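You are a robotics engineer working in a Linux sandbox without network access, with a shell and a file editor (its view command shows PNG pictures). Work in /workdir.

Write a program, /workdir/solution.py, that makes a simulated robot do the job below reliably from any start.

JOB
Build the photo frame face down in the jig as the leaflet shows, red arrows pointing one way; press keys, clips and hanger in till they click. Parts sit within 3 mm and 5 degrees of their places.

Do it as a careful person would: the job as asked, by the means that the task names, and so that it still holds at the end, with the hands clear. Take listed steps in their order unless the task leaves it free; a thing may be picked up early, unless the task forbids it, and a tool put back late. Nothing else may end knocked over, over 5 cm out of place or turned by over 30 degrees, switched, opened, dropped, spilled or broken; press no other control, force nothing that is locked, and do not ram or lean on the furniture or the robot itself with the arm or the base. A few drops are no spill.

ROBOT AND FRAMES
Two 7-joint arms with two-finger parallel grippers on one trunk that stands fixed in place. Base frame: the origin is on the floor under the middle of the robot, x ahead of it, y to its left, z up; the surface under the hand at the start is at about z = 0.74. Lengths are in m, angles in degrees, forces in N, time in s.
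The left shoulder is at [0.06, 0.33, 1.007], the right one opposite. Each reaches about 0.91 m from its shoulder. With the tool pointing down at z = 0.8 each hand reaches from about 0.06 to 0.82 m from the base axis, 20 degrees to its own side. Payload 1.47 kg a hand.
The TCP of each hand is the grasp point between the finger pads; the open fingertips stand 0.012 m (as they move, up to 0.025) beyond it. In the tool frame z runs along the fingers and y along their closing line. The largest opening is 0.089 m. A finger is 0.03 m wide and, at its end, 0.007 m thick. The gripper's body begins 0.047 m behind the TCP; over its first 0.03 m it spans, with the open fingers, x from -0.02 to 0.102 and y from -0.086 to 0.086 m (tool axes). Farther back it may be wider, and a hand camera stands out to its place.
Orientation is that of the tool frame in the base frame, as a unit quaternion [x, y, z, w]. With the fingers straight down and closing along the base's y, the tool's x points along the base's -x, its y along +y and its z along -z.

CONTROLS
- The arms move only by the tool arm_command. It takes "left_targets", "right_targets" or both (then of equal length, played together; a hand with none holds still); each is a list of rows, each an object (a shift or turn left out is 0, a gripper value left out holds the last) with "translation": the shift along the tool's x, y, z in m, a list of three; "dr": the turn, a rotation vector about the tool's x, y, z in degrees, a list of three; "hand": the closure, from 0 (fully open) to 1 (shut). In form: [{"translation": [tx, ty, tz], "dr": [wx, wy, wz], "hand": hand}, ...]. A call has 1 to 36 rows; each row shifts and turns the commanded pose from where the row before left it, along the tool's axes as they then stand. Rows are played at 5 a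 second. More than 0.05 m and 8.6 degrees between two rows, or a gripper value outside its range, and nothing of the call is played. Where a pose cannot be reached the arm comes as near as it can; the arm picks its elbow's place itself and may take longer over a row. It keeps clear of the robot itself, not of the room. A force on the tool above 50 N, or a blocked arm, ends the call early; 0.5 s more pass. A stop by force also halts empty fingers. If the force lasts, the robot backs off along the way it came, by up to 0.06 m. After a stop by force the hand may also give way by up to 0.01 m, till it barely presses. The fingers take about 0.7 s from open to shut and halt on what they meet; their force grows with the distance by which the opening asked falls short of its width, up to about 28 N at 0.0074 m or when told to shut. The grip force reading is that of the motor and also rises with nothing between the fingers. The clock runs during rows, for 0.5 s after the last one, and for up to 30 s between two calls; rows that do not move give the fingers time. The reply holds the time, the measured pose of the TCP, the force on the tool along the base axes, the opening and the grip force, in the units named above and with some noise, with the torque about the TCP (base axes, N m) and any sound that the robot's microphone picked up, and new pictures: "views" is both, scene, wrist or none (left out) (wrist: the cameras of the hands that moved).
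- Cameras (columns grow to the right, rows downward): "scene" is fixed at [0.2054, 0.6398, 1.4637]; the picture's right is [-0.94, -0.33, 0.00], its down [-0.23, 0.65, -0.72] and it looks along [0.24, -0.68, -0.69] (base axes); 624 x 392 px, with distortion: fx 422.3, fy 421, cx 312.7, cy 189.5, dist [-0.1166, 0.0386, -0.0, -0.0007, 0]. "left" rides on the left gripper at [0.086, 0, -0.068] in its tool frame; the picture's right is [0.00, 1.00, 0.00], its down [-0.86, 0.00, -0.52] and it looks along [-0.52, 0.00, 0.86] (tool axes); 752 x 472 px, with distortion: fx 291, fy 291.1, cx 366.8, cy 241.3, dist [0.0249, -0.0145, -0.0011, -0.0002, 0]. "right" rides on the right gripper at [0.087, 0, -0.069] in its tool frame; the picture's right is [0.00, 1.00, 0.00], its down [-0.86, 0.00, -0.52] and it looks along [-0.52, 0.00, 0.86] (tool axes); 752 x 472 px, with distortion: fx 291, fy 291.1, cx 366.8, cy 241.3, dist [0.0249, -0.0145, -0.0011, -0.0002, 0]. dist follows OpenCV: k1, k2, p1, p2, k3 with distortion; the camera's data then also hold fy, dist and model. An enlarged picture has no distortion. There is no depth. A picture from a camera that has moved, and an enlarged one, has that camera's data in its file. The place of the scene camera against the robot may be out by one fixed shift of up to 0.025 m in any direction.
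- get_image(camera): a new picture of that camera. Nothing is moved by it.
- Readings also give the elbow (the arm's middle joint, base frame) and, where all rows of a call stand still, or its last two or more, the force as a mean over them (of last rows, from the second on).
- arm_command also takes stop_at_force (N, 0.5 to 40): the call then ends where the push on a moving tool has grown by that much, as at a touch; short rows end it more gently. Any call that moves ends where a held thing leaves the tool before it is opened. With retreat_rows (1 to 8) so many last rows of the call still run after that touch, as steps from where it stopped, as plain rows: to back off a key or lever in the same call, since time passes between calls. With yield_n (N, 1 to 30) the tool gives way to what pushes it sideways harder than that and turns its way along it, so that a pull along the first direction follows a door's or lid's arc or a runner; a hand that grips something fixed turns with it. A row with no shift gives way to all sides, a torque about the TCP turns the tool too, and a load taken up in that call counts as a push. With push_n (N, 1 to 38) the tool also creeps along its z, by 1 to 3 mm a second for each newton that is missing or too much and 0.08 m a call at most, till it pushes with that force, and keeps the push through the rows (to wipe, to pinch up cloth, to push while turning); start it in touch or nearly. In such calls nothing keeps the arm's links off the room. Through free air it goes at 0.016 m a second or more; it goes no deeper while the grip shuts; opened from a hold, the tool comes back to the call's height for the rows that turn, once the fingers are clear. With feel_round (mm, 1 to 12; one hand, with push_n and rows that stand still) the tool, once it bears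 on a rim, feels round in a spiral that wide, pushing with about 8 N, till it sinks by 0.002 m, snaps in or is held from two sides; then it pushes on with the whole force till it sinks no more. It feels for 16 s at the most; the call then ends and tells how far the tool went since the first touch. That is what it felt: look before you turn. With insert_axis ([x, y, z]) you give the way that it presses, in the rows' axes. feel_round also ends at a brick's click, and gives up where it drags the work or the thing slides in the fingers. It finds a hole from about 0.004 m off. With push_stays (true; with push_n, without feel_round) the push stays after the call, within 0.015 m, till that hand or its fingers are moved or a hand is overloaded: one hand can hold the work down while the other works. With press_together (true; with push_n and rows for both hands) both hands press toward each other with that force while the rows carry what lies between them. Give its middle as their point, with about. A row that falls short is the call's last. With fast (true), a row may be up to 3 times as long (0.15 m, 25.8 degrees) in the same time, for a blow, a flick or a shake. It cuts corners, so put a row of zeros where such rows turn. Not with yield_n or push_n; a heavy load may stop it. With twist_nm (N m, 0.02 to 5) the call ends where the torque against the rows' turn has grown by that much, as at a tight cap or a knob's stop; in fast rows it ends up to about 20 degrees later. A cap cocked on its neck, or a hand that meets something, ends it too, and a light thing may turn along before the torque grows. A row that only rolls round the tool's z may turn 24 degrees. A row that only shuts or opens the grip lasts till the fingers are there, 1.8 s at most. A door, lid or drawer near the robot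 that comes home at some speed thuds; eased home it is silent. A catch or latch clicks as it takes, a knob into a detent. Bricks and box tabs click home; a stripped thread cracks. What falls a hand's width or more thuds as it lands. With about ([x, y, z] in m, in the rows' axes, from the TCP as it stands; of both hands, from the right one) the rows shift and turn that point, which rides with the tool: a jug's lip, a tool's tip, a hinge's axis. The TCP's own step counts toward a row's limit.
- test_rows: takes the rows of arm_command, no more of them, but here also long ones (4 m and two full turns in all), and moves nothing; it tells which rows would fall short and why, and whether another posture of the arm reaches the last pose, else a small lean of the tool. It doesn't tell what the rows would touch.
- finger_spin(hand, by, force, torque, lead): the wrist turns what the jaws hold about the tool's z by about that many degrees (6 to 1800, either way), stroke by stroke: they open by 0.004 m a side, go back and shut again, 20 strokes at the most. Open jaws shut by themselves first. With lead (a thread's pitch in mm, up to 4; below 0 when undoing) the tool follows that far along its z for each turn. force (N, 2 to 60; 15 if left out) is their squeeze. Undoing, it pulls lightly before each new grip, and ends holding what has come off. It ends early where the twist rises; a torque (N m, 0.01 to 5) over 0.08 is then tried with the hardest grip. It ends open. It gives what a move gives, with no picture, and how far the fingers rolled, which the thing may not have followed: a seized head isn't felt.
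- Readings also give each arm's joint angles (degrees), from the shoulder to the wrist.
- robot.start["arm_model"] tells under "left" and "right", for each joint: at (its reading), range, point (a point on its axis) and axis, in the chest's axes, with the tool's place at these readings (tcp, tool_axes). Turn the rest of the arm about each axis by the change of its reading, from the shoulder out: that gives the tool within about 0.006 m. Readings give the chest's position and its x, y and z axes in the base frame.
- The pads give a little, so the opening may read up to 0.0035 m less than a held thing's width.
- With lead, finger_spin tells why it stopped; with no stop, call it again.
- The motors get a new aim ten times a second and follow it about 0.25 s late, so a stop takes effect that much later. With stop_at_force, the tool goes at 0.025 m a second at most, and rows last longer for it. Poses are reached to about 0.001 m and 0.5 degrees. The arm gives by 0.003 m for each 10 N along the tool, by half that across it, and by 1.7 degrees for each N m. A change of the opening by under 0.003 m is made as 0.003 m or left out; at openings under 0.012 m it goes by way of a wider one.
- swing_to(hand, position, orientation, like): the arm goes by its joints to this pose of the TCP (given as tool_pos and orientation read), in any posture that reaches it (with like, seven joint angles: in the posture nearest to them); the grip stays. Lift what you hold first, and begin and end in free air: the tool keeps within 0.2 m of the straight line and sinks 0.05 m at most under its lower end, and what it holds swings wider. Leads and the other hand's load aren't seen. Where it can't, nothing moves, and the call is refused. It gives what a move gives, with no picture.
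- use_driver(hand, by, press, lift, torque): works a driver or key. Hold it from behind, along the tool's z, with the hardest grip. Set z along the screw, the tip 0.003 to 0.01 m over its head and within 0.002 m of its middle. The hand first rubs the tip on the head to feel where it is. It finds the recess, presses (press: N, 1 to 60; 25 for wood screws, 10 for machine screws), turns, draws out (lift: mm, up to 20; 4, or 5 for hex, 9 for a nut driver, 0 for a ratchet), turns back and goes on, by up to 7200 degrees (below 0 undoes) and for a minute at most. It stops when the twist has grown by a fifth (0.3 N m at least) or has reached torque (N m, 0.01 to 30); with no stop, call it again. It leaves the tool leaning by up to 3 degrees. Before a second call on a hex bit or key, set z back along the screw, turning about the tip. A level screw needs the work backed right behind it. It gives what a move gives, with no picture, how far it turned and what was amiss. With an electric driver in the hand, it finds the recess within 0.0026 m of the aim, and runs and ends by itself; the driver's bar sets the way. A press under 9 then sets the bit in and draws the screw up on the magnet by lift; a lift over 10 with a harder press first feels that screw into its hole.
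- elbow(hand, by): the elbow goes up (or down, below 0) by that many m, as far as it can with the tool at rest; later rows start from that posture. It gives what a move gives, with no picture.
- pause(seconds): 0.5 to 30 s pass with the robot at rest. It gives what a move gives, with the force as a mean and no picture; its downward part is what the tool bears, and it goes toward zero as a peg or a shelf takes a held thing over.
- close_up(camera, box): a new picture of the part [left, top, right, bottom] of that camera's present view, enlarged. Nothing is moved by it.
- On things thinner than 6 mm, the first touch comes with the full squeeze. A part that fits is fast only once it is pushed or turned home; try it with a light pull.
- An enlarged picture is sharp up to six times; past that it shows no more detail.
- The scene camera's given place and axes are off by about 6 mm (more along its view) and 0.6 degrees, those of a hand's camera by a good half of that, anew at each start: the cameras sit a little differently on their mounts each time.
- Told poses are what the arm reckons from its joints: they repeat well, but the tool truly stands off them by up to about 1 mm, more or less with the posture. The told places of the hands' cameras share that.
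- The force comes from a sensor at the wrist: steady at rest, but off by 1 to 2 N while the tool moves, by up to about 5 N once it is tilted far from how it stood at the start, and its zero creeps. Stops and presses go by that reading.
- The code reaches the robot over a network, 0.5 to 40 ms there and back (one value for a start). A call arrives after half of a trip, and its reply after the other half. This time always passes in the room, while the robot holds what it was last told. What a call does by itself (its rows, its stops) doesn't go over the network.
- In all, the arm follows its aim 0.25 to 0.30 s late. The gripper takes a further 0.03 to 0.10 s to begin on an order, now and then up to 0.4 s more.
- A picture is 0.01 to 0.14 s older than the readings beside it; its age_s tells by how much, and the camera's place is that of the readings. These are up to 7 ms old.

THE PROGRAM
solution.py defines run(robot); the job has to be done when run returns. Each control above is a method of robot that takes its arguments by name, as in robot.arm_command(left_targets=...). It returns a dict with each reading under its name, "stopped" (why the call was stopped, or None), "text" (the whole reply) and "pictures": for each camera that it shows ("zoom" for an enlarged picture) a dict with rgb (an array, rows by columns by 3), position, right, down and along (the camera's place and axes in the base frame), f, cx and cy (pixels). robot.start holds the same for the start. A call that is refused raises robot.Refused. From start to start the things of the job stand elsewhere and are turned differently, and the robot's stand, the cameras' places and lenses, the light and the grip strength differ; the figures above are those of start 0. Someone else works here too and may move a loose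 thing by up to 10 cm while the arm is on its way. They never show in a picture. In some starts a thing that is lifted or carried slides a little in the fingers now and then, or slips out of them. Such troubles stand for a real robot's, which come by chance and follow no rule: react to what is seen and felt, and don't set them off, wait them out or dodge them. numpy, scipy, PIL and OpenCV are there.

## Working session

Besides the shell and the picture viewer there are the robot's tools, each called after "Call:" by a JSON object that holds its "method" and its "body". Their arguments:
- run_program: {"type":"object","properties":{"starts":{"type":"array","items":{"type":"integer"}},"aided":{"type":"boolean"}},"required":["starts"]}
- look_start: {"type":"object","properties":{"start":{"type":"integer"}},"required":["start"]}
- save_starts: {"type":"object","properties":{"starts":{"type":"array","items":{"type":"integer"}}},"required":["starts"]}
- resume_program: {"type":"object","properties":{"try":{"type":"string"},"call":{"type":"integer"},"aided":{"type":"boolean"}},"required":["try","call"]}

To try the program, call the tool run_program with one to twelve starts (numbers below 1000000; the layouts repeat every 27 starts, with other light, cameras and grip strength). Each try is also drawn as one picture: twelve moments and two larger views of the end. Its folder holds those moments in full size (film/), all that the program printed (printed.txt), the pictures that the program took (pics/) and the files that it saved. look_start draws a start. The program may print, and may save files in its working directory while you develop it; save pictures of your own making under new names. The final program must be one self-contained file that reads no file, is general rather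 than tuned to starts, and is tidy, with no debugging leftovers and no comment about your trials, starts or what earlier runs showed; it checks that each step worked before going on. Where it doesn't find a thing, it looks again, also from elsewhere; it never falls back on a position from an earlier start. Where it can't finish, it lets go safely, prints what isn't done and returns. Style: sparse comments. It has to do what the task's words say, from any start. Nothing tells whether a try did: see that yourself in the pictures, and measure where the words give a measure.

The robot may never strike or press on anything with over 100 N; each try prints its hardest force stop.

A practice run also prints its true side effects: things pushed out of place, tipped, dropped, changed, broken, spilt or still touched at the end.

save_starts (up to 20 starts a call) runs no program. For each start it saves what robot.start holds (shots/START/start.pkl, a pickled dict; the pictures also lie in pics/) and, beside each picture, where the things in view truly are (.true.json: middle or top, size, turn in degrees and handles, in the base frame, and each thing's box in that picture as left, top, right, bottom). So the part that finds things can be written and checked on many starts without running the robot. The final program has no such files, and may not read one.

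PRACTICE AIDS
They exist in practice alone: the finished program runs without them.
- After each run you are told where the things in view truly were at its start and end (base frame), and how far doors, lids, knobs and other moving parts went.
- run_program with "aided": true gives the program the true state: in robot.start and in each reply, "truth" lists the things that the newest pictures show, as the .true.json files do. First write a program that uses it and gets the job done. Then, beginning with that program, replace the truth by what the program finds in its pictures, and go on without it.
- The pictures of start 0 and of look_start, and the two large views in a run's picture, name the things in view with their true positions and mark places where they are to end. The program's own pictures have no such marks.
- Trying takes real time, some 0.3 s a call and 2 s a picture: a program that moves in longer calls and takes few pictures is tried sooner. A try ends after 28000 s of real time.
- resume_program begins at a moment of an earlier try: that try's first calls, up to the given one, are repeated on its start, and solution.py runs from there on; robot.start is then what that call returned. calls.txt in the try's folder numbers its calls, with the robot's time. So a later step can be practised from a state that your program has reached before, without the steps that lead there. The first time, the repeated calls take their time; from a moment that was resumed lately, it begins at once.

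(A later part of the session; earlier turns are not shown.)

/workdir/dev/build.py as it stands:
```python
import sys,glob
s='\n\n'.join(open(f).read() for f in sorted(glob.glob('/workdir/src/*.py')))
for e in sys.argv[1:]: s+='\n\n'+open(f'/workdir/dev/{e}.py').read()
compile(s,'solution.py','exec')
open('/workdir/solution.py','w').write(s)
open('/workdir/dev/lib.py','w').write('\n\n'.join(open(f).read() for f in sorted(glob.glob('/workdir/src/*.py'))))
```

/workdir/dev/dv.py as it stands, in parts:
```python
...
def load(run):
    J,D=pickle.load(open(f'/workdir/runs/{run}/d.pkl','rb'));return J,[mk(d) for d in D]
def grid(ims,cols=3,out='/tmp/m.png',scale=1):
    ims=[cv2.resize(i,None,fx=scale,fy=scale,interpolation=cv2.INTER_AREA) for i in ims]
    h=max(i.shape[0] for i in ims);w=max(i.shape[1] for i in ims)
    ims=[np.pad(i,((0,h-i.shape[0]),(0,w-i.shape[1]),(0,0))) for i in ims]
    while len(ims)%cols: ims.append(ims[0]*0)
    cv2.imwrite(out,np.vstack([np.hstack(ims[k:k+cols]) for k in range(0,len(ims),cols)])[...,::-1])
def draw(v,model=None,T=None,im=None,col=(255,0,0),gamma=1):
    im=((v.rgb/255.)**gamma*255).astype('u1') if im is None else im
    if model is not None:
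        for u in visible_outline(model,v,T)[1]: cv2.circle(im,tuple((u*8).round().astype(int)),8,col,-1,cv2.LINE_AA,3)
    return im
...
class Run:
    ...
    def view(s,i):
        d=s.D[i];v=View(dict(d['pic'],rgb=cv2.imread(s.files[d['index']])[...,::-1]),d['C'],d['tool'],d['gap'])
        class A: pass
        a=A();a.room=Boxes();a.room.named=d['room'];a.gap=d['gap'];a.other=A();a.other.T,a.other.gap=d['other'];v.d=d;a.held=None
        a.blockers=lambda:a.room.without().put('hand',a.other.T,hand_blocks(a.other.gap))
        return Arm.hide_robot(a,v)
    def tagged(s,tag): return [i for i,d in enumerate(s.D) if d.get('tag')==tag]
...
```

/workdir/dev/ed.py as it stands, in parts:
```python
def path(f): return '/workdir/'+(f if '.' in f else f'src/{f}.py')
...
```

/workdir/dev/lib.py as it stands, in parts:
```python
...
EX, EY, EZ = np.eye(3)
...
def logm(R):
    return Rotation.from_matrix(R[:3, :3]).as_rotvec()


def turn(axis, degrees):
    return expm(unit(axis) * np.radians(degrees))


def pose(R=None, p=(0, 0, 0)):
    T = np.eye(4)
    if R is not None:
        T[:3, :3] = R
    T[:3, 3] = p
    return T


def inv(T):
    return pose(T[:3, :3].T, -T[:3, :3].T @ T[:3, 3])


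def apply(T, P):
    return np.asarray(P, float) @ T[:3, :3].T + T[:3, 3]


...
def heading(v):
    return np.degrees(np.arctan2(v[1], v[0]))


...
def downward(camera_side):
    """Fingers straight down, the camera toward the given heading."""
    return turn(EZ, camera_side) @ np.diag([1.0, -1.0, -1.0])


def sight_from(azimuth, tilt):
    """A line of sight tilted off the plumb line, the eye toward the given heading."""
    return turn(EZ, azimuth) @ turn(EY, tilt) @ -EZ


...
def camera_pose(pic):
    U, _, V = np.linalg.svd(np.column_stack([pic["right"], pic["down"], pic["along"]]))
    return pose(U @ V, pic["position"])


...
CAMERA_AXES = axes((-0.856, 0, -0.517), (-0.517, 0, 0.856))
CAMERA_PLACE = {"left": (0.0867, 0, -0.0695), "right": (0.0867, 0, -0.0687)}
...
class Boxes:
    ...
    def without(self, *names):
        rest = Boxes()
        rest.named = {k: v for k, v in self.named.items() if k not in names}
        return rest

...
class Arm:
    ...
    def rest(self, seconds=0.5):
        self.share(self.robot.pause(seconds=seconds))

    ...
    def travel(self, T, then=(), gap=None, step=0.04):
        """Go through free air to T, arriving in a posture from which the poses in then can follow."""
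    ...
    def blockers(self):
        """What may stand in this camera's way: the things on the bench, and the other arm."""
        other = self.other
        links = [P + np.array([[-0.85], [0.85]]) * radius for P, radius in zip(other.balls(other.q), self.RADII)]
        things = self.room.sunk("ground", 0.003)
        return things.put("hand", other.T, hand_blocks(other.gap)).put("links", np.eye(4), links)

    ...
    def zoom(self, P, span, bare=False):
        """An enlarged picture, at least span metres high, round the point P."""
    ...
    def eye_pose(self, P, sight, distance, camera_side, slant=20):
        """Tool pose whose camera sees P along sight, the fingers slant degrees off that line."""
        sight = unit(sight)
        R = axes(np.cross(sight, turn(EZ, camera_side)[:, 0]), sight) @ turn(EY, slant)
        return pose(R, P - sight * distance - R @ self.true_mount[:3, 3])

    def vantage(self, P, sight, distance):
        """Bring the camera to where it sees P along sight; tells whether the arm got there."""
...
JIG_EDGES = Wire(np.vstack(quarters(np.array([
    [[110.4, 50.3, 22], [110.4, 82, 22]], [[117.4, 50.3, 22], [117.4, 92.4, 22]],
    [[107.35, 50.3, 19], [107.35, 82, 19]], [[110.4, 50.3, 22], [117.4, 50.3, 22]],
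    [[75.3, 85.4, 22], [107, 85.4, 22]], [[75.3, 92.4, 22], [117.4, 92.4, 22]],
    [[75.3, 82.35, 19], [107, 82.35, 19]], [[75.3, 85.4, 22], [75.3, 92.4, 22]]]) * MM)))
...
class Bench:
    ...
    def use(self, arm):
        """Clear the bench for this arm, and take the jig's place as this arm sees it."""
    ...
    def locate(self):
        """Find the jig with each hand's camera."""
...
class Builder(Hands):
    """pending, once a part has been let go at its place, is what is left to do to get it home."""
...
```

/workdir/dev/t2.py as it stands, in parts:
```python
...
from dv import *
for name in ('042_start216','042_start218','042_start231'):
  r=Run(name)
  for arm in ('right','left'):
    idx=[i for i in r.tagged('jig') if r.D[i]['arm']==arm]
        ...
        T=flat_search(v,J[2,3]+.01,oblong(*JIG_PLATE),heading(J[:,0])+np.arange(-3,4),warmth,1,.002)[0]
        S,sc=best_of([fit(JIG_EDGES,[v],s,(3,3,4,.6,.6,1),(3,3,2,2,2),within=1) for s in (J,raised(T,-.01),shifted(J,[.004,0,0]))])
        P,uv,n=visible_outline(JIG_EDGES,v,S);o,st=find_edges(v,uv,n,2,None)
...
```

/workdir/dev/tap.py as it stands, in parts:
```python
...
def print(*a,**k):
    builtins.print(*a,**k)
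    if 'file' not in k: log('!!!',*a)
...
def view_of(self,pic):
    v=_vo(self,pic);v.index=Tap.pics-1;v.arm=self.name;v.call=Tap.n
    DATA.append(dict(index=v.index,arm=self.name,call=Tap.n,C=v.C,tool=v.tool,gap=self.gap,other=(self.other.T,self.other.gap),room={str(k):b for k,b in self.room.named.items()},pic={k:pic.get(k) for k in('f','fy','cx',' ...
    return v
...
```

```bash
cd /workdir; cat > dev/t3.py <<'E'
import sys;sys.path.insert(0,'/workdir/dev')
from dv import *
r=Run('042_start216')
idx=[i for i in r.tagged('jig') if r.D[i]['arm']=='right'];ims=[]
for i in (idx[0],idx[1],idx[3],idx[5]):
    v=r.view(i);v.blockers=v.blockers.without('fixtures');J=pose(None,[.545,-.082,.7485]);print(r.D[i]['pic'])
    ims.append(draw(v,JIG_EDGES,J))
grid(ims,2)
E
python3 dev/t3.py; python3 -c "
import json,glob
for f in sorted(glob.glob('/workdir/runs/042_start216/pics/000_*.json')):
    if 'true' not in f: print(f,json.load(open(f)))"
```

```text
{'f': 301.0, 'cx': 373.4, 'cy': 253.1}
{'f': 456.9, 'cx': 373.0, 'cy': 374.7}
{'f': 357.0, 'cx': 376.0, 'cy': 295.5}
{'f': 354.6, 'cx': 373.3, 'cy': 294.0}
/workdir/runs/042_start216/pics/000_left.json {'position': [0.3968, 0.1172, 1.1123], 'right': [-0.0012, 1.0, 0.0024], 'down': [0.8559, -0.0003, 0.5172], 'along': [0.5172, 0.0027, -0.8559], 'f': 291.0, 'cx': 366.8, 'cy': 241.3, 'fy': 291.1, 'dist': [0.0249, -0.0145, -0.0011, -0.0002, 0], 'model': 'radial', 'age_s': 0.084}
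/workdir/runs/042_start216/pics/000_right.json {'position': [0.3039, -0.313, 1.1403], 'right': [-0.0063, 1.0, 0.0001], 'down': [0.8559, 0.0053, 0.5171], 'along': [0.5171, 0.0032, -0.8559], 'f': 291.0, 'cx': 366.8, 'cy': 241.3, 'fy': 291.1, 'dist': [0.0249, -0.0145, -0.0011, -0.0002, 0], 'model': 'radial', 'age_s': 0.075}
/workdir/runs/042_start216/pics/000_scene.json {'position': [-0.0146, -0.6874, 1.9466], 'right': [0.7726, -0.6349, 0.0], 'down': [-0.5306, -0.6457, -0.5491], 'along': [0.3486, 0.4242, -0.8358], 'f': 484.7, 'cx': 312.7, 'cy': 189.5, 'fy': 483.2, 'dist': [-0.1166, 0.0386, -0.0, -0.0007, 0], 'model': 'radial', 'age_s': 0.085}
```

View /tmp/m.png

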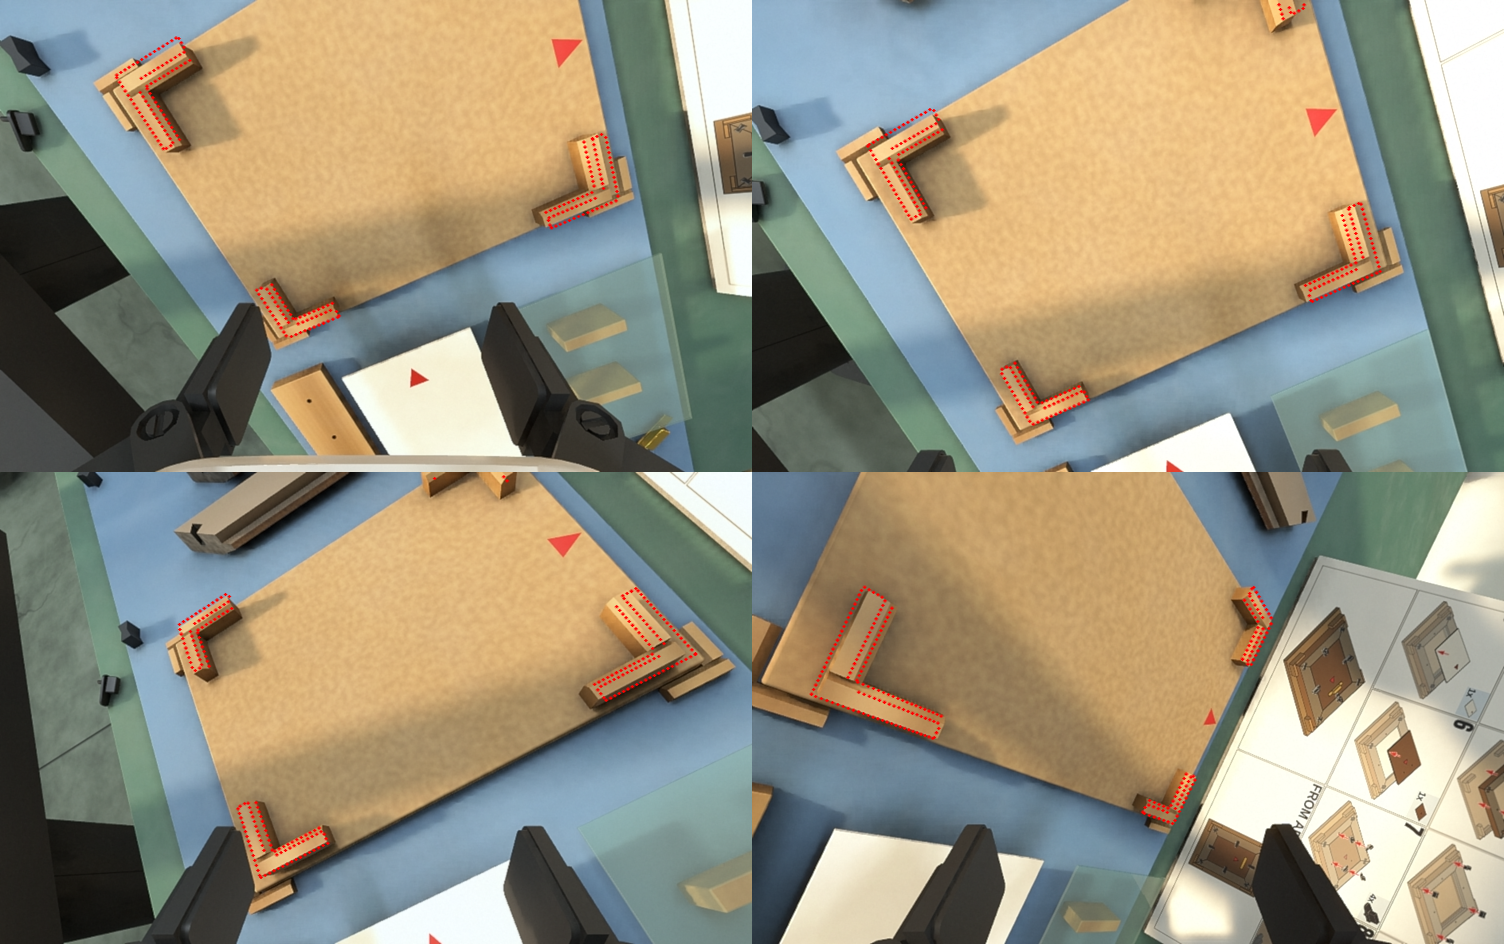

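```bash
cd /workdir; sed -i "s/for name in ('042_start216','042_start218','042_start231'):/for name in ('042_start216',):/; s/for arm in ('right','left'):/for arm in ('right',):/; s/for s in (J,raised(T,-.01),shifted(J,\[.004,0,0\]))\]/for s in [shifted(pose(None,[.545+a,-.082+b,.7485]),unit(J[:3,3]-v.eye)*d*MM) for d in range(0,13,3) for a in (-.002,0,.002) for b in (-.002,0,.002)]]/" dev/t2.py; python3 dev/t2.py
```

```text
  view 0.93 218 d 207 [543.  -82.2 745.1] [-0.25  0.19  0.36]
  view 0.97 241 d 297 [542.7 -82.7 744.7] [-0.22  0.23  0.36]
  view 0.98 298 d 437 [543.2 -83.3 744.5] [-0.18  0.22  0.34]
  view 0.96 237 d 234 [543.3 -80.1 745.9] [-0.04 -0.02  0.42]
  view 0.92 323 d 314 [545.5 -85.4 745.6] [-0.36  0.17  0.09]
  view 0.94 221 d 233 [546.8 -81.8 746.6] [-0.22 -0.08  0.12]
  view 0.91 214 d 235 [543.8 -84.5 745.4] [-0.25  0.27  0.24]
  view 0.9 226 d 236 [542.  -81.2 745.8] [-0.01  0.11  0.42]
042_start216 right 8 mount change [ 0.2   2.22 -4.04  0.35  0.03  0.23] sd [0.82 0.72 0.51] f% -0.00 +- 100.00 J [544.1 -82.3 749.6] cost 18
042_start216 right 8 mount change [ 0.19  2.21 -4.03  0.35  0.03  0.23] sd [0.82 0.72 0.67] f% -0.01 +- 0.25 J [544.1 -82.3 749.6] cost 18
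```

```bash
cd /workdir; grep -n "mount" src/*.py; sed -n 168,215p src/c_arm.py; cat > dev/t3.py <<'E'
import sys;sys.path.insert(0,'/workdir/dev')
from dv import *
for name in ('042_start216','042_start218','042_start231'):
  r=Run(name)
  for arm in ('right','left'):
    d=[r.D[i] for i in r.tagged('jig') if r.D[i]['arm']==arm][0]
    print(name,arm,'told',d['mount'][:3,3]*1000,np.degrees(logm(d['mount'])),'true',d['true_mount'][:3,3]*1000,np.degrees(logm(d['true_mount'])))
E
python3 dev/t3.py
```

```text
src/c_arm.py:127:    """Edges of the hand's own fingers, by which its camera's true mount is found."""
src/c_arm.py:182:        self.mount = pose(CAMERA_AXES, CAMERA_PLACE[name])
src/c_arm.py:183:        self.true_mount = self.mount
src/c_arm.py:488:        tool = camera_pose(pic) @ inv(self.mount)
src/c_arm.py:489:        return View(pic, tool @ self.true_mount, tool, self.gap)
src/c_arm.py:511:        d = apply(inv(self.T @ self.true_mount), P)
src/c_arm.py:524:        return pose(R, P - sight * distance - R @ self.true_mount[:3, 3])
src/c_arm.py:552:            view.C = self.mount
src/c_arm.py:563:            self.true_mount = inv(best[0]) @ self.mount
src/g_bench.py:119:            if arm.true_mount is arm.mount:
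src/i_build.py:140:        sight = (T @ arm.in_hand - arm.T @ arm.true_mount)[:3, 3]

    def __init__(self, robot, name, room, air):
        self.robot, self.name, self.room, self.air = robot, name, room, air
        self.side = 1 if name == "left" else -1
        self.other = None
        start = robot.start
        model = start["arm_model"][name]
        chest = pose(axes(*np.array(start["chest axes"])[1:]), start["chest position"])
        self.joint_axes = unit(model["axis"]) @ chest[:3, :3].T
        self.joint_points = apply(chest, model["point"])
        self.model_q = np.array(model["at"], float)
        self.model_T = chest @ pose(axes(*np.array(model["tool_axes"])[1:]), model["tcp"])
        self.low, self.high = np.array(model["range"], float).T
        self.shoulder = self.joint_points[0]
        self.mount = pose(CAMERA_AXES, CAMERA_PLACE[name])
        self.true_mount = self.mount
        self.lens = start["pictures"][name]
        self.held = self.in_hand = None
        self.clicks, self.tried, self.hindered = 0, [], []
        self.read(start)
        self.aim = self.T

    def read(self, reply):
        def value(key):
            return np.array(reply[f"{self.name}_{key}"], float)
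        self.T = pose(Rotation.from_quat(value("orientation")).as_matrix(), value("tool_pos"))
        self.q, self.force, self.torque = value("joint angles"), value("wrist_force"), value("wrist_torque")
        self.gap = float(value("finger_gap"))
        self.clicks += any(line.startswith("heard") and ("snap" in line or "click" in line)
                           for line in reply.get("text", "").splitlines())

    def share(self, reply):
        self.read(reply)
        self.other.read(reply)

    def outline(self, gap):
        """Points on the hand and on what it holds, in the tool's frame."""
        if self.held is None:
            return hand_skin(gap)
        load = np.vstack([self.held.solid.points, self.held.skin[::60]])
        return np.vstack([hand_skin(gap), apply(self.in_hand, load)])

    def reluctance(self, T):
        """Grows with the way to the grasp pose T and with each try at it; endless once it was hindered twice."""
        tries, hindered = [sum(norm(T[:3, 3] - old[:3, 3]) < 0.008 and angle(T, old) < 15 for old in poses)
                           for poses in (self.tried, self.hindered)]
        return np.inf if hindered > 1 else 0.5 * (norm(T[:3, 3] - self.shoulder) + tries + hindered)

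042_start216 right told [ 86.7   0.  -68.7] [-24.4  -24.4   87.58] true [ 89.4   -0.29 -76.81] [-24.09 -24.45  87.81]
042_start216 left told [ 86.7   0.  -69.5] [-24.4  -24.4   87.58] true [ 84.81   1.77 -67.18] [-24.35 -24.41  87.58]
042_start218 right told [ 86.7   0.  -68.7] [-24.4  -24.4   87.58] true [ 89.51   1.26 -69.78] [-24.33 -24.66  87.41]
042_start218 left told [ 86.7   0.  -69.5] [-24.4  -24.4   87.58] true [ 87.97   0.35 -71.07] [-24.65 -24.42  87.5 ]
042_start231 right told [ 86.7   0.  -68.7] [-24.4  -24.4   87.58] true [ 84.78   2.91 -65.55] [-24.16 -24.41  87.21]
042_start231 left told [ 86.7   0.  -69.5] [-24.4  -24.4   87.58] true [ 86.16   1.22 -66.76] [-24.51 -24.21  87.71]
```

Call:
{"method": "save_starts", "body": {"starts": [216,218,231,178,203]}}

```text
shots/216: start.pkl, pics/000_scene.true.json, pics/000_right.true.json, pics/000_left.true.json
shots/218: start.pkl, pics/000_scene.true.json, pics/000_right.true.json, pics/000_left.true.json
shots/231: start.pkl, pics/000_scene.true.json, pics/000_right.true.json, pics/000_left.true.json
shots/178: start.pkl, pics/000_scene.true.json, pics/000_right.true.json, pics/000_left.true.json
shots/203: start.pkl, pics/000_scene.true.json, pics/000_right.true.json, pics/000_left.true.json
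```

```bash
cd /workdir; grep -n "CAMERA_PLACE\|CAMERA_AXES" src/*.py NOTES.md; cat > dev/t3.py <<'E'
import sys;sys.path.insert(0,'/workdir/dev')
from dv import *
import os
for n in sorted(map(int,os.listdir('/workdir/shots'))):
    s=pickle.load(open(f'/workdir/shots/{n}/start.pkl','rb'));o=[]
    for a in ('left','right'):
        T=pose(Rotation.from_quat(s[a+'_orientation']).as_matrix(),s[a+'_tool_pos']);M=inv(T)@camera_pose(s['pictures'][a])
        o+=[(M[:3,3]-CAMERA_PLACE[a])*1000,np.degrees(logm(M[:3,:3]@CAMERA_AXES.T))]
    print(n,*o)
E
python3 dev/t3.py
```

```text
src/c_arm.py:5:CAMERA_AXES = axes((-0.856, 0, -0.517), (-0.517, 0, 0.856))
src/c_arm.py:6:CAMERA_PLACE = {"left": (0.0867, 0, -0.0695), "right": (0.0867, 0, -0.0687)}
src/c_arm.py:182:        self.mount = pose(CAMERA_AXES, CAMERA_PLACE[name])
0 [-0.84 -0.54  1.33] [ 0.02  0.03 -0.06] [-0.3   0.07  0.1 ] [ 0.04 -0.01 -0.  ]
1 [ 0.2  0.4 -0.2] [-0.04  0.03 -0.03] [ 0.   -0.06  0.1 ] [-0.    0.03  0.07]
2 [-0.3 -0.7  0.2] [ 0.02 -0.09 -0.02] [-0.44  0.33 -0.07] [ 0.09 -0.04 -0.04]
3 [-0.7  0.   1.4] [ 0.05  0.04 -0.09] [-0.04 -0.46  0.03] [ 0.06  0.07 -0.11]
4 [-0.44 -0.43 -0.27] [-0.02 -0.08  0.04] [0.1  0.37 0.1 ] [ 0.01 -0.15  0.04]
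5 [ 0.5   0.26 -0.  ] [-0.1   0.03 -0.  ] [-0.2  -0.09  0.2 ] [0.02 0.01 0.01]
6 [-0.28  0.2  -0.25] [-0.01  0.   -0.06] [ 3.3  -0.09  2.  ] [ 0.06 -0.03 -0.05]
7 [-0.9 -0.2  0.7] [ 0.04 -0.01  0.07] [ 0.   0.1 -0.2] [ 0.04 -0.01  0.1 ]
8 [0.04 0.44 0.27] [-0.01 -0.12 -0.04] [ 0.1  -0.33 -0.1 ] [ 0.09 -0.05 -0.01]
9 [-0.14 -0.13  0.03] [-0.03 -0.01  0.03] [ 0.  -0.2 -0.2] [ 0.01  0.04 -0.03]
10 [-0.3   0.27 -0.1 ] [ 0.02 -0.08  0.08] [ 0.2 -0.2  0.1] [-0.02 -0.12  0.04]
11 [-0.2 -0.4 -0.1] [ 0.1  -0.   -0.04] [0.   0.13 0.2 ] [ 0.15 -0.04 -0.08]
12 [ 0.4   0.17 -0.2 ] [-0.04 -0.    0.02] [ 1.6  -0.32  1.2 ] [-0.04 -0.02  0.05]
13 [1.1  0.08 0.4 ] [ 0.09 -0.08  0.05] [-0.06  0.51  0.17] [ 0.06 -0.05  0.03]
14 [ 0.4 -0.2 -0. ] [ 0.11  0.04 -0.01] [-0.1   0.06 -0.1 ] [ 0.08  0.04 -0.01]
15 [ 0.1  0.3 -0. ] [-0.01 -0.08  0.01] [-0.14 -0.14  0.03] [ 0.05 -0.07  0.02]
16 [ 0.02 -0.16 -0.25] [-0.08  0.07  0.02] [-0.44  0.2  -0.37] [-0.1   0.09  0.01]
17 [ 0.34  0.47 -0.33] [0.06 0.05 0.08] [ 0.   -0.34  0.  ] [ 0.02  0.09 -0.03]
18 [-0.    0.13 -0.  ] [-0.02 -0.01  0.03] [ 0.   -0.23 -0.2 ] [0.02 0.01 0.01]
19 [-0.44 -0.47 -0.17] [-0.03  0.03 -0.06] [0.46 0.27 0.03] [-0.02  0.02  0.01]
20 [ 0.2 -0.3 -0.1] [ 0.02  0.09 -0.04] [-0.34 -0.07  0.03] [-0.02  0.12 -0.08]
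21 [ 0.4  -0.03  0.2 ] [ 0.01 -0.05  0.  ] [-0.2 -0.3  0.2] [ 0.01 -0.03 -0.1 ]
22 [-0.14 -0.2  -0.07] [ 0.03  0.01 -0.03] [-0.24  0.    0.03] [ 0.05 -0.03 -0.06]
23 [ 0.1  0.  -0. ] [ 0.01 -0.04 -0.03] [-0.16  0.2  -0.13] [ 0.08 -0.02 -0.03]
24 [0.1 0.6 0.1] [ 0.06  0.1  -0.09] [-0.1 -0.4 -0.3] [ 0.07  0.12 -0.08]
25 [ 0.1 -0.2  0. ] [-0.01  0.04  0.03] [-0.3 -0.2  0.3] [ 0.01 -0.03  0.01]
26 [-0.24 -0.13 -0.27] [ 0.01  0.05 -0.11] [-0.2  0.5 -0.1] [ 0.01  0.01 -0.14]
178 [ 0.2  -0.03  0.1 ] [-0.06  0.02 -0.  ] [-0.44  0.4  -0.27] [-0.03  0.03 -0.01]
203 [-0.64  0.03 -0.27] [0.09 0.02 0.04] [-0.04  0.1   0.13] [0.12 0.05 0.02]
216 [ 0.1  -0.03 -0.3 ] [-0.14 -0.01  0.05] [-1.46 -0.15  2.27] [-0.12 -0.12  0.1 ]
218 [0.3  0.03 0.  ] [0.   0.03 0.05] [-0.36 -0.17  0.07] [-0.04  0.01  0.09]
231 [ 0.  -0.4  0.2] [-0.   -0.07  0.03] [-0.4   0.07  0.  ] [ 0.03 -0.03  0.07]
```

```bash
cd /workdir; cat > dev/t3.py <<'E'
import sys;sys.path.insert(0,'/workdir/dev')
from dv import *
import os
for n in sorted(map(int,os.listdir('/workdir/shots'))):
    s=pickle.load(open(f'/workdir/shots/{n}/start.pkl','rb'));o=[]
    for a in ('left','right'):
        C=camera_pose(s['pictures'][a]);R=C[:3,:3]@CAMERA_AXES.T
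        o+=[((C[:3,3]-s[a+'_tool_pos'])@R-CAMERA_PLACE[a])*1000]
    print(n,*o,s['pictures']['left']['f'],s['pictures']['right']['f'],s['left_orientation'])
E
python3 dev/t3.py; sed -n 1,30p src/c_arm.py
```

```text
0 [-0.8  -0.47  1.37] [-0.32  0.02  0.08] 291.0 291.0 [0.0, 1.0, -0.001, 0.001]
1 [ 0.23  0.49 -0.16] [ 0.03 -0.16  0.14] 291.0 291.0 [0.0, 1.0, 0.0, 0.0]
2 [-0.41 -0.69  0.07] [-0.48  0.28 -0.13] 291.0 291.0 [0.0, 1.0, 0.0, 0.0]
3 [-0.65  0.07  1.46] [ 0.05 -0.36  0.14] 291.0 291.0 [0.0, 1.0, 0.0, 0.0]
4 [-0.54 -0.46 -0.39] [-0.09  0.3  -0.13] 291.0 291.0 [-0.001, 1.0, 0.0, 0.001]
5 [0.54 0.39 0.05] [-0.18 -0.13  0.22] 291.0 291.0 [0.0, 1.0, -0.001, 0.0]
6 [-0.28  0.3  -0.25] [ 3.26 -0.08  1.95] 291.0 291.0 [0.0, 1.0, 0.0, 0.002]
7 [-0.92 -0.35  0.68] [-0.02 -0.09 -0.22] 291.0 291.0 [0.0, 1.0, 0.0, 0.0]
8 [-0.11  0.5   0.09] [ 0.05 -0.41 -0.17] 291.0 291.0 [0.0, 1.0, 0.001, -0.001]
9 [-0.15 -0.14  0.01] [ 0.04 -0.17 -0.14] 291.0 291.0 [-0.001, 1.0, 0.0, 0.001]
10 [-0.39  0.12 -0.22] [ 0.06 -0.23 -0.08] 291.0 291.0 [-0.001, 1.0, 0.0, 0.0]
11 [-0.2  -0.46 -0.1 ] [-0.04  0.07  0.14] 291.0 291.0 [0.0, 1.0, 0.0, 0.0]
12 [ 0.4   0.19 -0.2 ] [ 1.58 -0.35  1.17] 291.0 291.0 [-0.001, 1.0, 0.0, 0.0]
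13 [ 1.   -0.11  0.28] [-0.12  0.4   0.1 ] 291.0 291.0 [-0.001, 1.0, 0.0, 0.0]
14 [ 0.45 -0.32  0.06] [-0.06 -0.03 -0.05] 291.0 291.0 [0.0, 1.0, 0.0, 0.0]
15 [ 0.    0.3  -0.12] [-0.23 -0.22 -0.08] 291.0 291.0 [0.0, 1.0, 0.0, 0.0]
16 [ 0.1  -0.1  -0.15] [-0.32  0.31 -0.23] 291.0 291.0 [0.0, 1.0, 0.001, 0.002]
17 [ 0.4   0.27 -0.25] [ 0.11 -0.32  0.14] 291.0 291.0 [-0.001, 1.0, 0.0, -0.001]
18 [-0.01  0.12 -0.01] [ 0.02 -0.27 -0.18] 291.0 291.0 [-0.001, 1.0, -0.001, 0.0]
19 [-0.4  -0.34 -0.13] [0.49 0.29 0.06] 291.0 291.0 [-0.001, 1.0, -0.001, 0.001]
20 [ 0.31 -0.26  0.04] [-0.19  0.07  0.21] 291.0 291.0 [0.0, 1.0, 0.0, 0.0]
21 [ 0.33 -0.04  0.12] [-0.23 -0.15  0.16] 291.0 291.0 [-0.001, 1.0, 0.0, 0.0]
22 [-0.12 -0.19 -0.05] [-0.28  0.03 -0.03] 291.0 291.0 [0.0, 1.0, 0.0, 0.001]
23 [ 0.05  0.04 -0.06] [-0.19  0.16 -0.16] 291.0 291.0 [0.0, 1.0, 0.0, 0.0]
24 [0.21 0.67 0.24] [ 0.04 -0.36 -0.12] 291.0 291.0 [0.0, 1.0, 0.0, 0.0]
25 [ 0.15 -0.23  0.07] [-0.34 -0.22  0.25] 291.0 291.0 [0.0, 1.0, 0.0, 0.0]
26 [-0.18  0.02 -0.2 ] [-0.19  0.7  -0.08] 291.0 291.0 [-0.001, 1.0, 0.0, 0.001]
178 [0.23 0.06 0.13] [-0.4   0.46 -0.23] 291.0 291.0 [-0.001, 1.0, 0.0, 0.0]
203 [-0.61 -0.13 -0.24] [ 0.03 -0.07  0.21] 291.0 291.0 [-0.001, 1.0, -0.001, 0.001]
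216 [ 0.08  0.07 -0.32] [-1.61 -0.17  2.09] 291.0 291.0 [-0.001, 1.0, 0.0, 0.0]
218 [ 0.34 -0.05  0.05] [-0.35 -0.27  0.09] 291.0 291.0 [0.001, 1.0, 0.0, 0.0]
231 [-0.09 -0.45  0.09] [-0.44 -0.07 -0.05] 291.0 291.0 [0.0, 1.0, 0.0, 0.0]
# ---------------------------------------------------------------- gripper and obstacles

OPEN = 0.0889
HALF_FINGER = 0.015
CAMERA_AXES = axes((-0.856, 0, -0.517), (-0.517, 0, 0.856))
CAMERA_PLACE = {"left": (0.0867, 0, -0.0695), "right": (0.0867, 0, -0.0687)}


def fingertip(gap):
    """How far the fingertips stand beyond the TCP; the fingers swing on 55 mm links."""
    return np.sqrt(0.055 ** 2 - (gap / 2 - 0.009) ** 2) - 0.0302


def closure(gap):
    return float(np.clip(1 - gap / OPEN, 0, 1))


def finger_blocks(gap):
    g, t = gap / 2 / MM, fingertip(gap) / MM
    one = [block((-16, 16), (g, g + 7), (t - 41, t)),
           block((-8, 8), (g, g + 14), (t - 48, t - 11)),
           block((-14, 14), (g + 3, g + 19), (t - 75, t - 38)),
           block((-8, 8), (g + 5, g + 27), (t - 68, t - 48)),
           block((-8, 8), (g + 5, g + 36), (t - 72, t - 55)),
           block((-7, 7), (15, min(86, g + 51)), (-85, max(t - 63 - g / 2, -56)))]
    return [P * [1, side, 1] for P in one for side in (1, -1)]


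def hand_blocks(gap):
    return finger_blocks(gap) + [block((-30, 30), (-51, 51), (-85, -46)),
```

```bash
cd /workdir; cat > dev/e23.py <<'E'
def _run(robot):
    b=Builder(robot)
    def told(arm,reply,pic):
        C=camera_pose(pic);R=C[:3,:3]@CAMERA_AXES.T
        return ((C[:3,3]-reply[arm.name+'_tool_pos'])@R-CAMERA_PLACE[arm.name])*1000
    for arm in b.arms:
        b.use(arm);out=[told(arm,robot.start,robot.start['pictures'][arm.name])]
        for side in (0,60,120):
            arm.travel(pose(downward(-arm.side*side)@turn(EY,side/6),[.45,0,.95]))
            for k in range(2):
                p=robot.pause(seconds=1);r=robot.get_image(camera=arm.name);out.append(told(arm,r if arm.name+'_tool_pos' in r else p,r['pictures'][arm.name]))
        print(arm.name,arm.name+'_tool_pos' in r,*out)
E
python3 dev/build.py tap e23
```

```text
(no output)
```

Call:
{"method": "run_program", "body": {"starts": [216,6,2], "aided": true}}

```text
start 216: the program ran to its end; ended at 49 s after 34 calls; force stops 0; side effects: none; picture: runs/044_start216/film.png
truly, at the start (base frame, m): short frame rail middle [0.555, 0.155, 0.759], turned 0.0 degrees; long frame rail middle [0.555, 0.083, 0.759], turned 0.0 degrees; short frame rail middle [0.555, 0.227, 0.759], turned 0.0 degrees; long frame rail middle [0.555, 0.299, 0.759], turned 0.0 degrees; small glass pane middle [0.63, -0.297, 0.775], turned 0.0 degrees; mounted photo middle [0.5, -0.297, 0.775], turned 0.0 degrees; photo back middle [0.57, -0.452, 0.776], turned -90.0 degrees; bow tie key middle [0.511, 0.342, 0.755], turned -149.0 degrees; back clip middle [0.334, 0.028, 0.745], turned 136.0 degrees; bow tie key middle [0.377, 0.052, 0.755], turned 134.0 degrees; back clip middle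 [0.334, -0.396, 0.745], turned -170.0 degrees; bow tie key middle [0.379, 0.261, 0.755], turned -180.0 degrees; back clip middle [0.426, -0.48, 0.754], turned 168.0 degrees; bow tie key middle [0.407, 0.323, 0.755], turned -90.0 degrees; back clip middle [0.485, -0.458, 0.754], turned -148.0 degrees; toothed brass hanger middle [0.663, -0.413, 0.754], turned 42.0 degrees
truly, at the end (base frame, m): short frame rail middle [0.555, 0.155, 0.759], turned 0.0 degrees; long frame rail middle [0.555, 0.083, 0.759], turned 0.0 degrees; short frame rail middle [0.555, 0.227, 0.759], turned 0.0 degrees; long frame rail middle [0.555, 0.299, 0.759], turned 0.0 degrees; small glass pane middle [0.63, -0.297, 0.775], turned 0.0 degrees; mounted photo middle [0.5, -0.297, 0.775], turned 0.0 degrees; photo back middle [0.57, -0.452, 0.776], turned -90.0 degrees; back clip middle [0.334, 0.028, 0.745], turned 136.0 degrees; bow tie key middle [0.377, 0.052, 0.755], turned 134.0 degrees; back clip middle [0.334, -0.396, 0.745], turned -170.0 degrees; back clip middle [0.426, -0.48, 0.754], turned 168.0 degrees; back clip middle [0.485, -0.458, 0.754], turned -148.0 degrees; toothed brass hanger middle [0.663, -0.413, 0.754], turned 42.0 degrees; joining jig middle [0.545, -0.082, 0.76], turned -90.0 degrees; photo frame job board middle [0.53, -0.082, 0.757], turned -90.0 degrees; keepsake plate middle [0.383, 0.538, 0.75], turned -90.0 degrees
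left False [ 0.08  0.07 -0.32] [-0.29 -0.45 -0.01] [-0.29 -0.45 -0.02] [-0.58 -0.23  0.05] [-0.58 -0.23  0.05] [-0.45  0.51 -0.08] [-0.5   0.43 -0.1 ]
right False [-1.61 -0.17  2.09] [-1.26  0.1   2.75] [-1.26  0.1   2.75] [-1.43  0.33  2.56] [-1.43  0.33  2.56] [-1.91  0.18  2.46] [-1.73  0.09  2.1 ]
calls 34 pics 12 t 49 cpu 1 real 34

start 6: the program ran to its end; ended at 52 s after 32 calls; force stops 0; side effects: none; picture: runs/044_start6/film.png
truly, at the start (base frame, m): short frame rail middle [0.455, 0.105, 0.759], turned 0.0 degrees; long frame rail middle [0.455, 0.033, 0.759], turned 0.0 degrees; short frame rail middle [0.455, 0.177, 0.759], turned 0.0 degrees; long frame rail middle [0.444, 0.278, 0.759], turned 173.0 degrees; small glass pane middle [0.53, -0.347, 0.775], turned 0.0 degrees; mounted photo middle [0.4, -0.347, 0.775], turned 0.0 degrees; photo back middle [0.47, -0.502, 0.776], turned -90.0 degrees; bow tie key middle [0.35, 0.116, 0.755], turned 180.0 degrees; back clip middle [0.248, -0.511, 0.745], turned -169.0 degrees; bow tie key middle [0.281, 0.202, 0.755], turned -25.0 degrees; back clip middle [0.559, -0.461, 0.754], turned -63.0 degrees; bow tie key middle [0.266, -0.069, 0.755], turned 144.0 degrees; back clip middle [0.231, -0.3, 0.745], turned 128.0 degrees; bow tie key middle [0.253, 0.113, 0.746], turned 31.0 degrees; back clip middle [0.275, -0.458, 0.754], turned 24.0 degrees; toothed brass hanger middle [0.336, -0.493, 0.754], turned -70.0 degrees
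truly, at the end (base frame, m): short frame rail middle [0.455, 0.105, 0.759], turned 0.0 degrees; long frame rail middle [0.455, 0.033, 0.759], turned 0.0 degrees; short frame rail middle [0.455, 0.177, 0.759], turned 0.0 degrees; long frame rail middle [0.444, 0.278, 0.759], turned 173.0 degrees; small glass pane middle [0.53, -0.347, 0.775], turned 0.0 degrees; mounted photo middle [0.4, -0.347, 0.775], turned 0.0 degrees; photo back middle [0.47, -0.502, 0.776], turned -90.0 degrees; bow tie key middle [0.35, 0.116, 0.755], turned 180.0 degrees; back clip middle [0.248, -0.511, 0.745], turned -169.0 degrees; bow tie key middle [0.281, 0.202, 0.755], turned -25.0 degrees; bow tie key middle [0.266, -0.069, 0.755], turned 144.0 degrees; back clip middle [0.231, -0.3, 0.745], turned 128.0 degrees; bow tie key middle [0.253, 0.113, 0.746], turned 31.0 degrees; back clip middle [0.275, -0.458, 0.754], turned 24.0 degrees; toothed brass hanger middle [0.336, -0.493, 0.754], turned -70.0 degrees; joining jig middle [0.445, -0.132, 0.76], turned -90.0 degrees
left False [-0.28  0.3  -0.25] [ 0.37 -0.33  0.01] [ 0.36 -0.33  0.  ] [-0.32 -0.5  -0.37] [-0.37 -0.41 -0.37] [-0.55 -0.21 -0.36] [-0.55 -0.21 -0.36]
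right False [ 3.26 -0.08  1.95] [2.85 0.19 2.09] [2.84 0.29 2.19] [ 2.6  -0.22  2.21] [ 2.62 -0.22  2.12] [ 2.88 -0.16  1.88] [ 2.88 -0.16  1.88]
calls 32 pics 12 t 52 cpu 1 real 34

start 2: the program ran to its end; ended at 51 s after 36 calls; force stops 0; side effects: none; picture: runs/044_start2/film.png
truly, at the start (base frame, m): short frame rail middle [0.455, 0.155, 0.759], turned 0.0 degrees; long frame rail middle [0.455, 0.083, 0.759], turned 0.0 degrees; short frame rail middle [0.52, 0.218, 0.759], turned 173.0 degrees; long frame rail middle [0.412, 0.364, 0.759], turned 130.0 degrees; small glass pane middle [0.53, -0.297, 0.775], turned 0.0 degrees; mounted photo middle [0.4, -0.297, 0.775], turned 0.0 degrees; photo back middle [0.47, -0.452, 0.776], turned -90.0 degrees; bow tie key middle [0.336, 0.136, 0.755], turned -129.0 degrees; back clip middle [0.258, -0.034, 0.746], turned -180.0 degrees; bow tie key middle [0.267, 0.36, 0.745], turned -9.0 degrees; back clip middle [0.37, -0.451, 0.754], turned -58.0 degrees; bow tie key middle [0.253, 0.267, 0.746], turned 113.0 degrees; back clip middle [0.434, -0.208, 0.754], turned -96.0 degrees; bow tie key middle [0.337, 0.238, 0.755], turned 15.0 degrees; back clip middle [0.301, -0.452, 0.764], turned 20.0 degrees; toothed brass hanger middle [0.247, -0.205, 0.744], turned -125.0 degrees
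truly, at the end (base frame, m): short frame rail middle [0.455, 0.155, 0.759], turned 0.0 degrees; long frame rail middle [0.455, 0.083, 0.759], turned 0.0 degrees; short frame rail middle [0.52, 0.218, 0.759], turned 173.0 degrees; long frame rail middle [0.412, 0.364, 0.759], turned 130.0 degrees; small glass pane middle [0.53, -0.297, 0.775], turned 0.0 degrees; mounted photo middle [0.4, -0.297, 0.775], turned 0.0 degrees; photo back middle [0.47, -0.452, 0.776], turned -90.0 degrees; bow tie key middle [0.336, 0.136, 0.755], turned -129.0 degrees; back clip middle [0.258, -0.034, 0.746], turned -180.0 degrees; bow tie key middle [0.267, 0.36, 0.745], turned -9.0 degrees; bow tie key middle [0.253, 0.267, 0.746], turned 113.0 degrees; back clip middle [0.434, -0.208, 0.754], turned -96.0 degrees; bow tie key middle [0.337, 0.238, 0.755], turned 15.0 degrees; toothed brass hanger middle [0.247, -0.205, 0.744], turned -125.0 degrees; joining jig middle [0.445, -0.082, 0.76], turned -90.0 degrees; photo frame job board middle [0.43, -0.082, 0.757], turned -90.0 degrees
left False [-0.41 -0.69  0.07] [0.04 0.53 0.13] [0.04 0.53 0.12] [0.52 0.25 0.17] [0.57 0.16 0.18] [ 0.37 -0.57  0.05] [ 0.37 -0.57  0.05]
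right False [-0.48  0.28 -0.13] [-0.1  -0.18  0.31] [-0.1  -0.18  0.3 ] [0.18 0.27 0.08] [0.13 0.18 0.08] [-0.14  0.2  -0.09] [-0.14  0.2  -0.09]
calls 36 pics 12 t 51 cpu 2 real 36
```

```bash
cd /workdir; sed -i "s/C=v.C,tool=v.tool,gap=self.gap,/C=v.C,tool=v.tool,reading=self.T,told=camera_pose(pic),gap=self.gap,/" dev/tap.py; cat > dev/e22.py <<'E'
def _run(robot):
    b=Builder(robot);b.locate()
    for arm in b.arms[::-1]:
        b.use(arm)
        P=apply(b.J,EZ*.02);toward=heading(arm.shoulder-P)
        for dist,az,tilt in ((.19,0,0),(.28,0,0),(.22,60,35),(.25,-60,35),(.22,0,40),(.22,-110,25),(.22,110,25)):
            if arm.vantage(P,sight_from(toward+az,tilt),dist):
                arm.zoom(P,.26);DATA[-1].update(tag='jig',J=b.J,mount=arm.mount,true_mount=arm.true_mount)
        for side in (30,-30,-90,-150):
            try: arm.travel(arm.eye_pose(P,-EZ,.22,arm.side*side,12))
            except NoWay: continue
            arm.rest();arm.zoom(P,.26);DATA[-1].update(tag='jig',J=b.J,mount=arm.mount,true_mount=arm.true_mount)
E
python3 dev/build.py tap e22
```

```text
(no output)
```

Call:
{"method": "run_program", "body": {"starts": [2,24,19], "aided": true}}

```text
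start 2: the program ran to its end; ended at 171 s after 112 calls; force stops 0; side effects: none; picture: runs/045_start2/film.png
truly, at the start (base frame, m): short frame rail middle [0.455, 0.155, 0.759], turned 0.0 degrees; long frame rail middle [0.455, 0.083, 0.759], turned 0.0 degrees; short frame rail middle [0.52, 0.218, 0.759], turned 173.0 degrees; long frame rail middle [0.412, 0.364, 0.759], turned 130.0 degrees; small glass pane middle [0.53, -0.297, 0.775], turned 0.0 degrees; mounted photo middle [0.4, -0.297, 0.775], turned 0.0 degrees; photo back middle [0.47, -0.452, 0.776], turned -90.0 degrees; bow tie key middle [0.336, 0.136, 0.755], turned -129.0 degrees; back clip middle [0.258, -0.034, 0.746], turned -180.0 degrees; bow tie key middle [0.267, 0.36, 0.745], turned -9.0 degrees; back clip middle [0.37, -0.451, 0.754], turned -58.0 degrees; bow tie key middle [0.253, 0.267, 0.746], turned 113.0 degrees; back clip middle [0.434, -0.208, 0.754], turned -96.0 degrees; bow tie key middle [0.337, 0.238, 0.755], turned 15.0 degrees; back clip middle [0.301, -0.452, 0.764], turned 20.0 degrees; toothed brass hanger middle [0.247, -0.205, 0.744], turned -125.0 degrees
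truly, at the end (base frame, m): short frame rail middle [0.455, 0.155, 0.759], turned 0.0 degrees; long frame rail middle [0.455, 0.083, 0.759], turned 0.0 degrees; short frame rail middle [0.52, 0.218, 0.759], turned 173.0 degrees; long frame rail middle [0.412, 0.364, 0.759], turned 130.0 degrees; small glass pane middle [0.53, -0.297, 0.775], turned 0.0 degrees; mounted photo middle [0.4, -0.297, 0.775], turned 0.0 degrees; photo back middle [0.47, -0.452, 0.776], turned -90.0 degrees; bow tie key middle [0.336, 0.136, 0.755], turned -129.0 degrees; back clip middle [0.258, -0.034, 0.746], turned -180.0 degrees; back clip middle [0.37, -0.451, 0.754], turned -58.0 degrees; bow tie key middle [0.253, 0.267, 0.746], turned 113.0 degrees; back clip middle [0.434, -0.208, 0.754], turned -96.0 degrees; bow tie key middle [0.337, 0.238, 0.755], turned 15.0 degrees; back clip middle [0.301, -0.452, 0.764], turned 20.0 degrees; toothed brass hanger middle [0.247, -0.205, 0.744], turned -125.0 degrees; joining jig middle [0.445, -0.082, 0.76], turned -90.0 degrees
calls 112 pics 31 t 171 cpu 7 real 122

start 24: the program ran to its end; ended at 173 s after 112 calls; force stops 0; side effects: none; picture: runs/045_start24/film.png
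truly, at the start (base frame, m): short frame rail middle [0.455, 0.105, 0.759], turned 0.0 degrees; long frame rail middle [0.503, 0.013, 0.759], turned -170.0 degrees; short frame rail middle [0.522, 0.184, 0.759], turned -176.0 degrees; long frame rail middle [0.585, 0.272, 0.759], turned 175.0 degrees; small glass pane middle [0.53, -0.347, 0.775], turned 0.0 degrees; mounted photo middle [0.4, -0.347, 0.775], turned 0.0 degrees; photo back middle [0.47, -0.502, 0.776], turned -90.0 degrees; bow tie key middle [0.25, 0.014, 0.745], turned -102.0 degrees; back clip middle [0.241, -0.484, 0.745], turned 88.0 degrees; bow tie key middle [0.337, 0.227, 0.755], turned 178.0 degrees; bow tie key middle [0.295, 0.014, 0.755], turned 97.0 degrees; back clip middle [0.308, -0.555, 0.754], turned 91.0 degrees; bow tie key middle [0.349, 0.191, 0.755], turned -40.0 degrees; back clip middle [0.285, -0.46, 0.754], turned 60.0 degrees; toothed brass hanger middle [0.582, -0.473, 0.754], turned -69.0 degrees; joining jig middle [0.445, -0.132, 0.76], turned -90.0 degrees
truly, at the end (base frame, m): short frame rail middle [0.455, 0.105, 0.759], turned 0.0 degrees; long frame rail middle [0.503, 0.013, 0.759], turned -170.0 degrees; short frame rail middle [0.522, 0.184, 0.759], turned -176.0 degrees; small glass pane middle [0.53, -0.347, 0.775], turned 0.0 degrees; mounted photo middle [0.4, -0.347, 0.775], turned 0.0 degrees; photo back middle [0.47, -0.502, 0.776], turned -90.0 degrees; bow tie key middle [0.25, 0.014, 0.745], turned -102.0 degrees; back clip middle [0.241, -0.484, 0.745], turned 88.0 degrees; bow tie key middle [0.337, 0.227, 0.755], turned 178.0 degrees; bow tie key middle [0.295, 0.014, 0.755], turned 97.0 degrees; back clip middle [0.308, -0.555,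 0.754], turned 91.0 degrees; bow tie key middle [0.349, 0.191, 0.755], turned -40.0 degrees; back clip middle [0.285, -0.46, 0.754], turned 60.0 degrees; toothed brass hanger middle [0.582, -0.473, 0.754], turned -69.0 degrees; joining jig middle [0.445, -0.132, 0.76], turned -90.0 degrees; photo frame job board middle [0.43, -0.132, 0.757], turned -90.0 degrees
calls 112 pics 31 t 173 cpu 8 real 120

start 19: the program ran to its end; ended at 153 s after 102 calls; force stops 0; side effects: none; picture: runs/045_start19/film.png
truly, at the start (base frame, m): short frame rail middle [0.655, 0.255, 0.759], turned 0.0 degrees; long frame rail middle [0.655, 0.183, 0.759], turned 0.0 degrees; short frame rail middle [0.655, 0.327, 0.759], turned 0.0 degrees; long frame rail middle [0.655, 0.399, 0.759], turned 0.0 degrees; small glass pane middle [0.73, -0.197, 0.775], turned 0.0 degrees; mounted photo middle [0.6, -0.197, 0.775], turned 0.0 degrees; photo back middle [0.67, -0.352, 0.776], turned -90.0 degrees; bow tie key middle [0.478, 0.071, 0.755], turned 38.0 degrees; back clip middle [0.785, -0.105, 0.754], turned -67.0 degrees; bow tie key middle [0.694, 0.444, 0.755], turned 56.0 degrees; back clip middle [0.514, -0.323, 0.754], turned -123.0 degrees; bow tie key middle [0.451, 0.429, 0.745], turned -70.0 degrees; back clip middle [0.581, -0.372, 0.754], turned -20.0 degrees; bow tie key middle [0.539, 0.46, 0.746], turned -168.0 degrees; back clip middle [0.678, -0.293, 0.754], turned -111.0 degrees; toothed brass hanger middle [0.495, -0.4, 0.753], turned 119.0 degrees
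truly, at the end (base frame, m): short frame rail middle [0.655, 0.255, 0.759], turned 0.0 degrees; long frame rail middle [0.655, 0.183, 0.759], turned 0.0 degrees; short frame rail middle [0.655, 0.327, 0.759], turned 0.0 degrees; long frame rail middle [0.655, 0.399, 0.759], turned 0.0 degrees; small glass pane middle [0.73, -0.197, 0.775], turned 0.0 degrees; mounted photo middle [0.6, -0.197, 0.775], turned 0.0 degrees; photo back middle [0.67, -0.352, 0.776], turned -90.0 degrees; bow tie key middle [0.478, 0.071, 0.755], turned 38.0 degrees; back clip middle [0.785, -0.105, 0.754], turned -67.0 degrees; bow tie key middle [0.694, 0.444, 0.755], turned 56.0 degrees; back clip middle [0.514, -0.323, 0.754], turned -123.0 degrees; bow tie key middle [0.451, 0.429, 0.745], turned -70.0 degrees; back clip middle [0.581, -0.372, 0.754], turned -20.0 degrees; bow tie key middle [0.539, 0.46, 0.746], turned -168.0 degrees; back clip middle [0.678, -0.293, 0.754], turned -111.0 degrees; toothed brass hanger middle [0.495, -0.4, 0.753], turned 119.0 degrees
calls 101 pics 29 t 153 cpu 6 real 109
```

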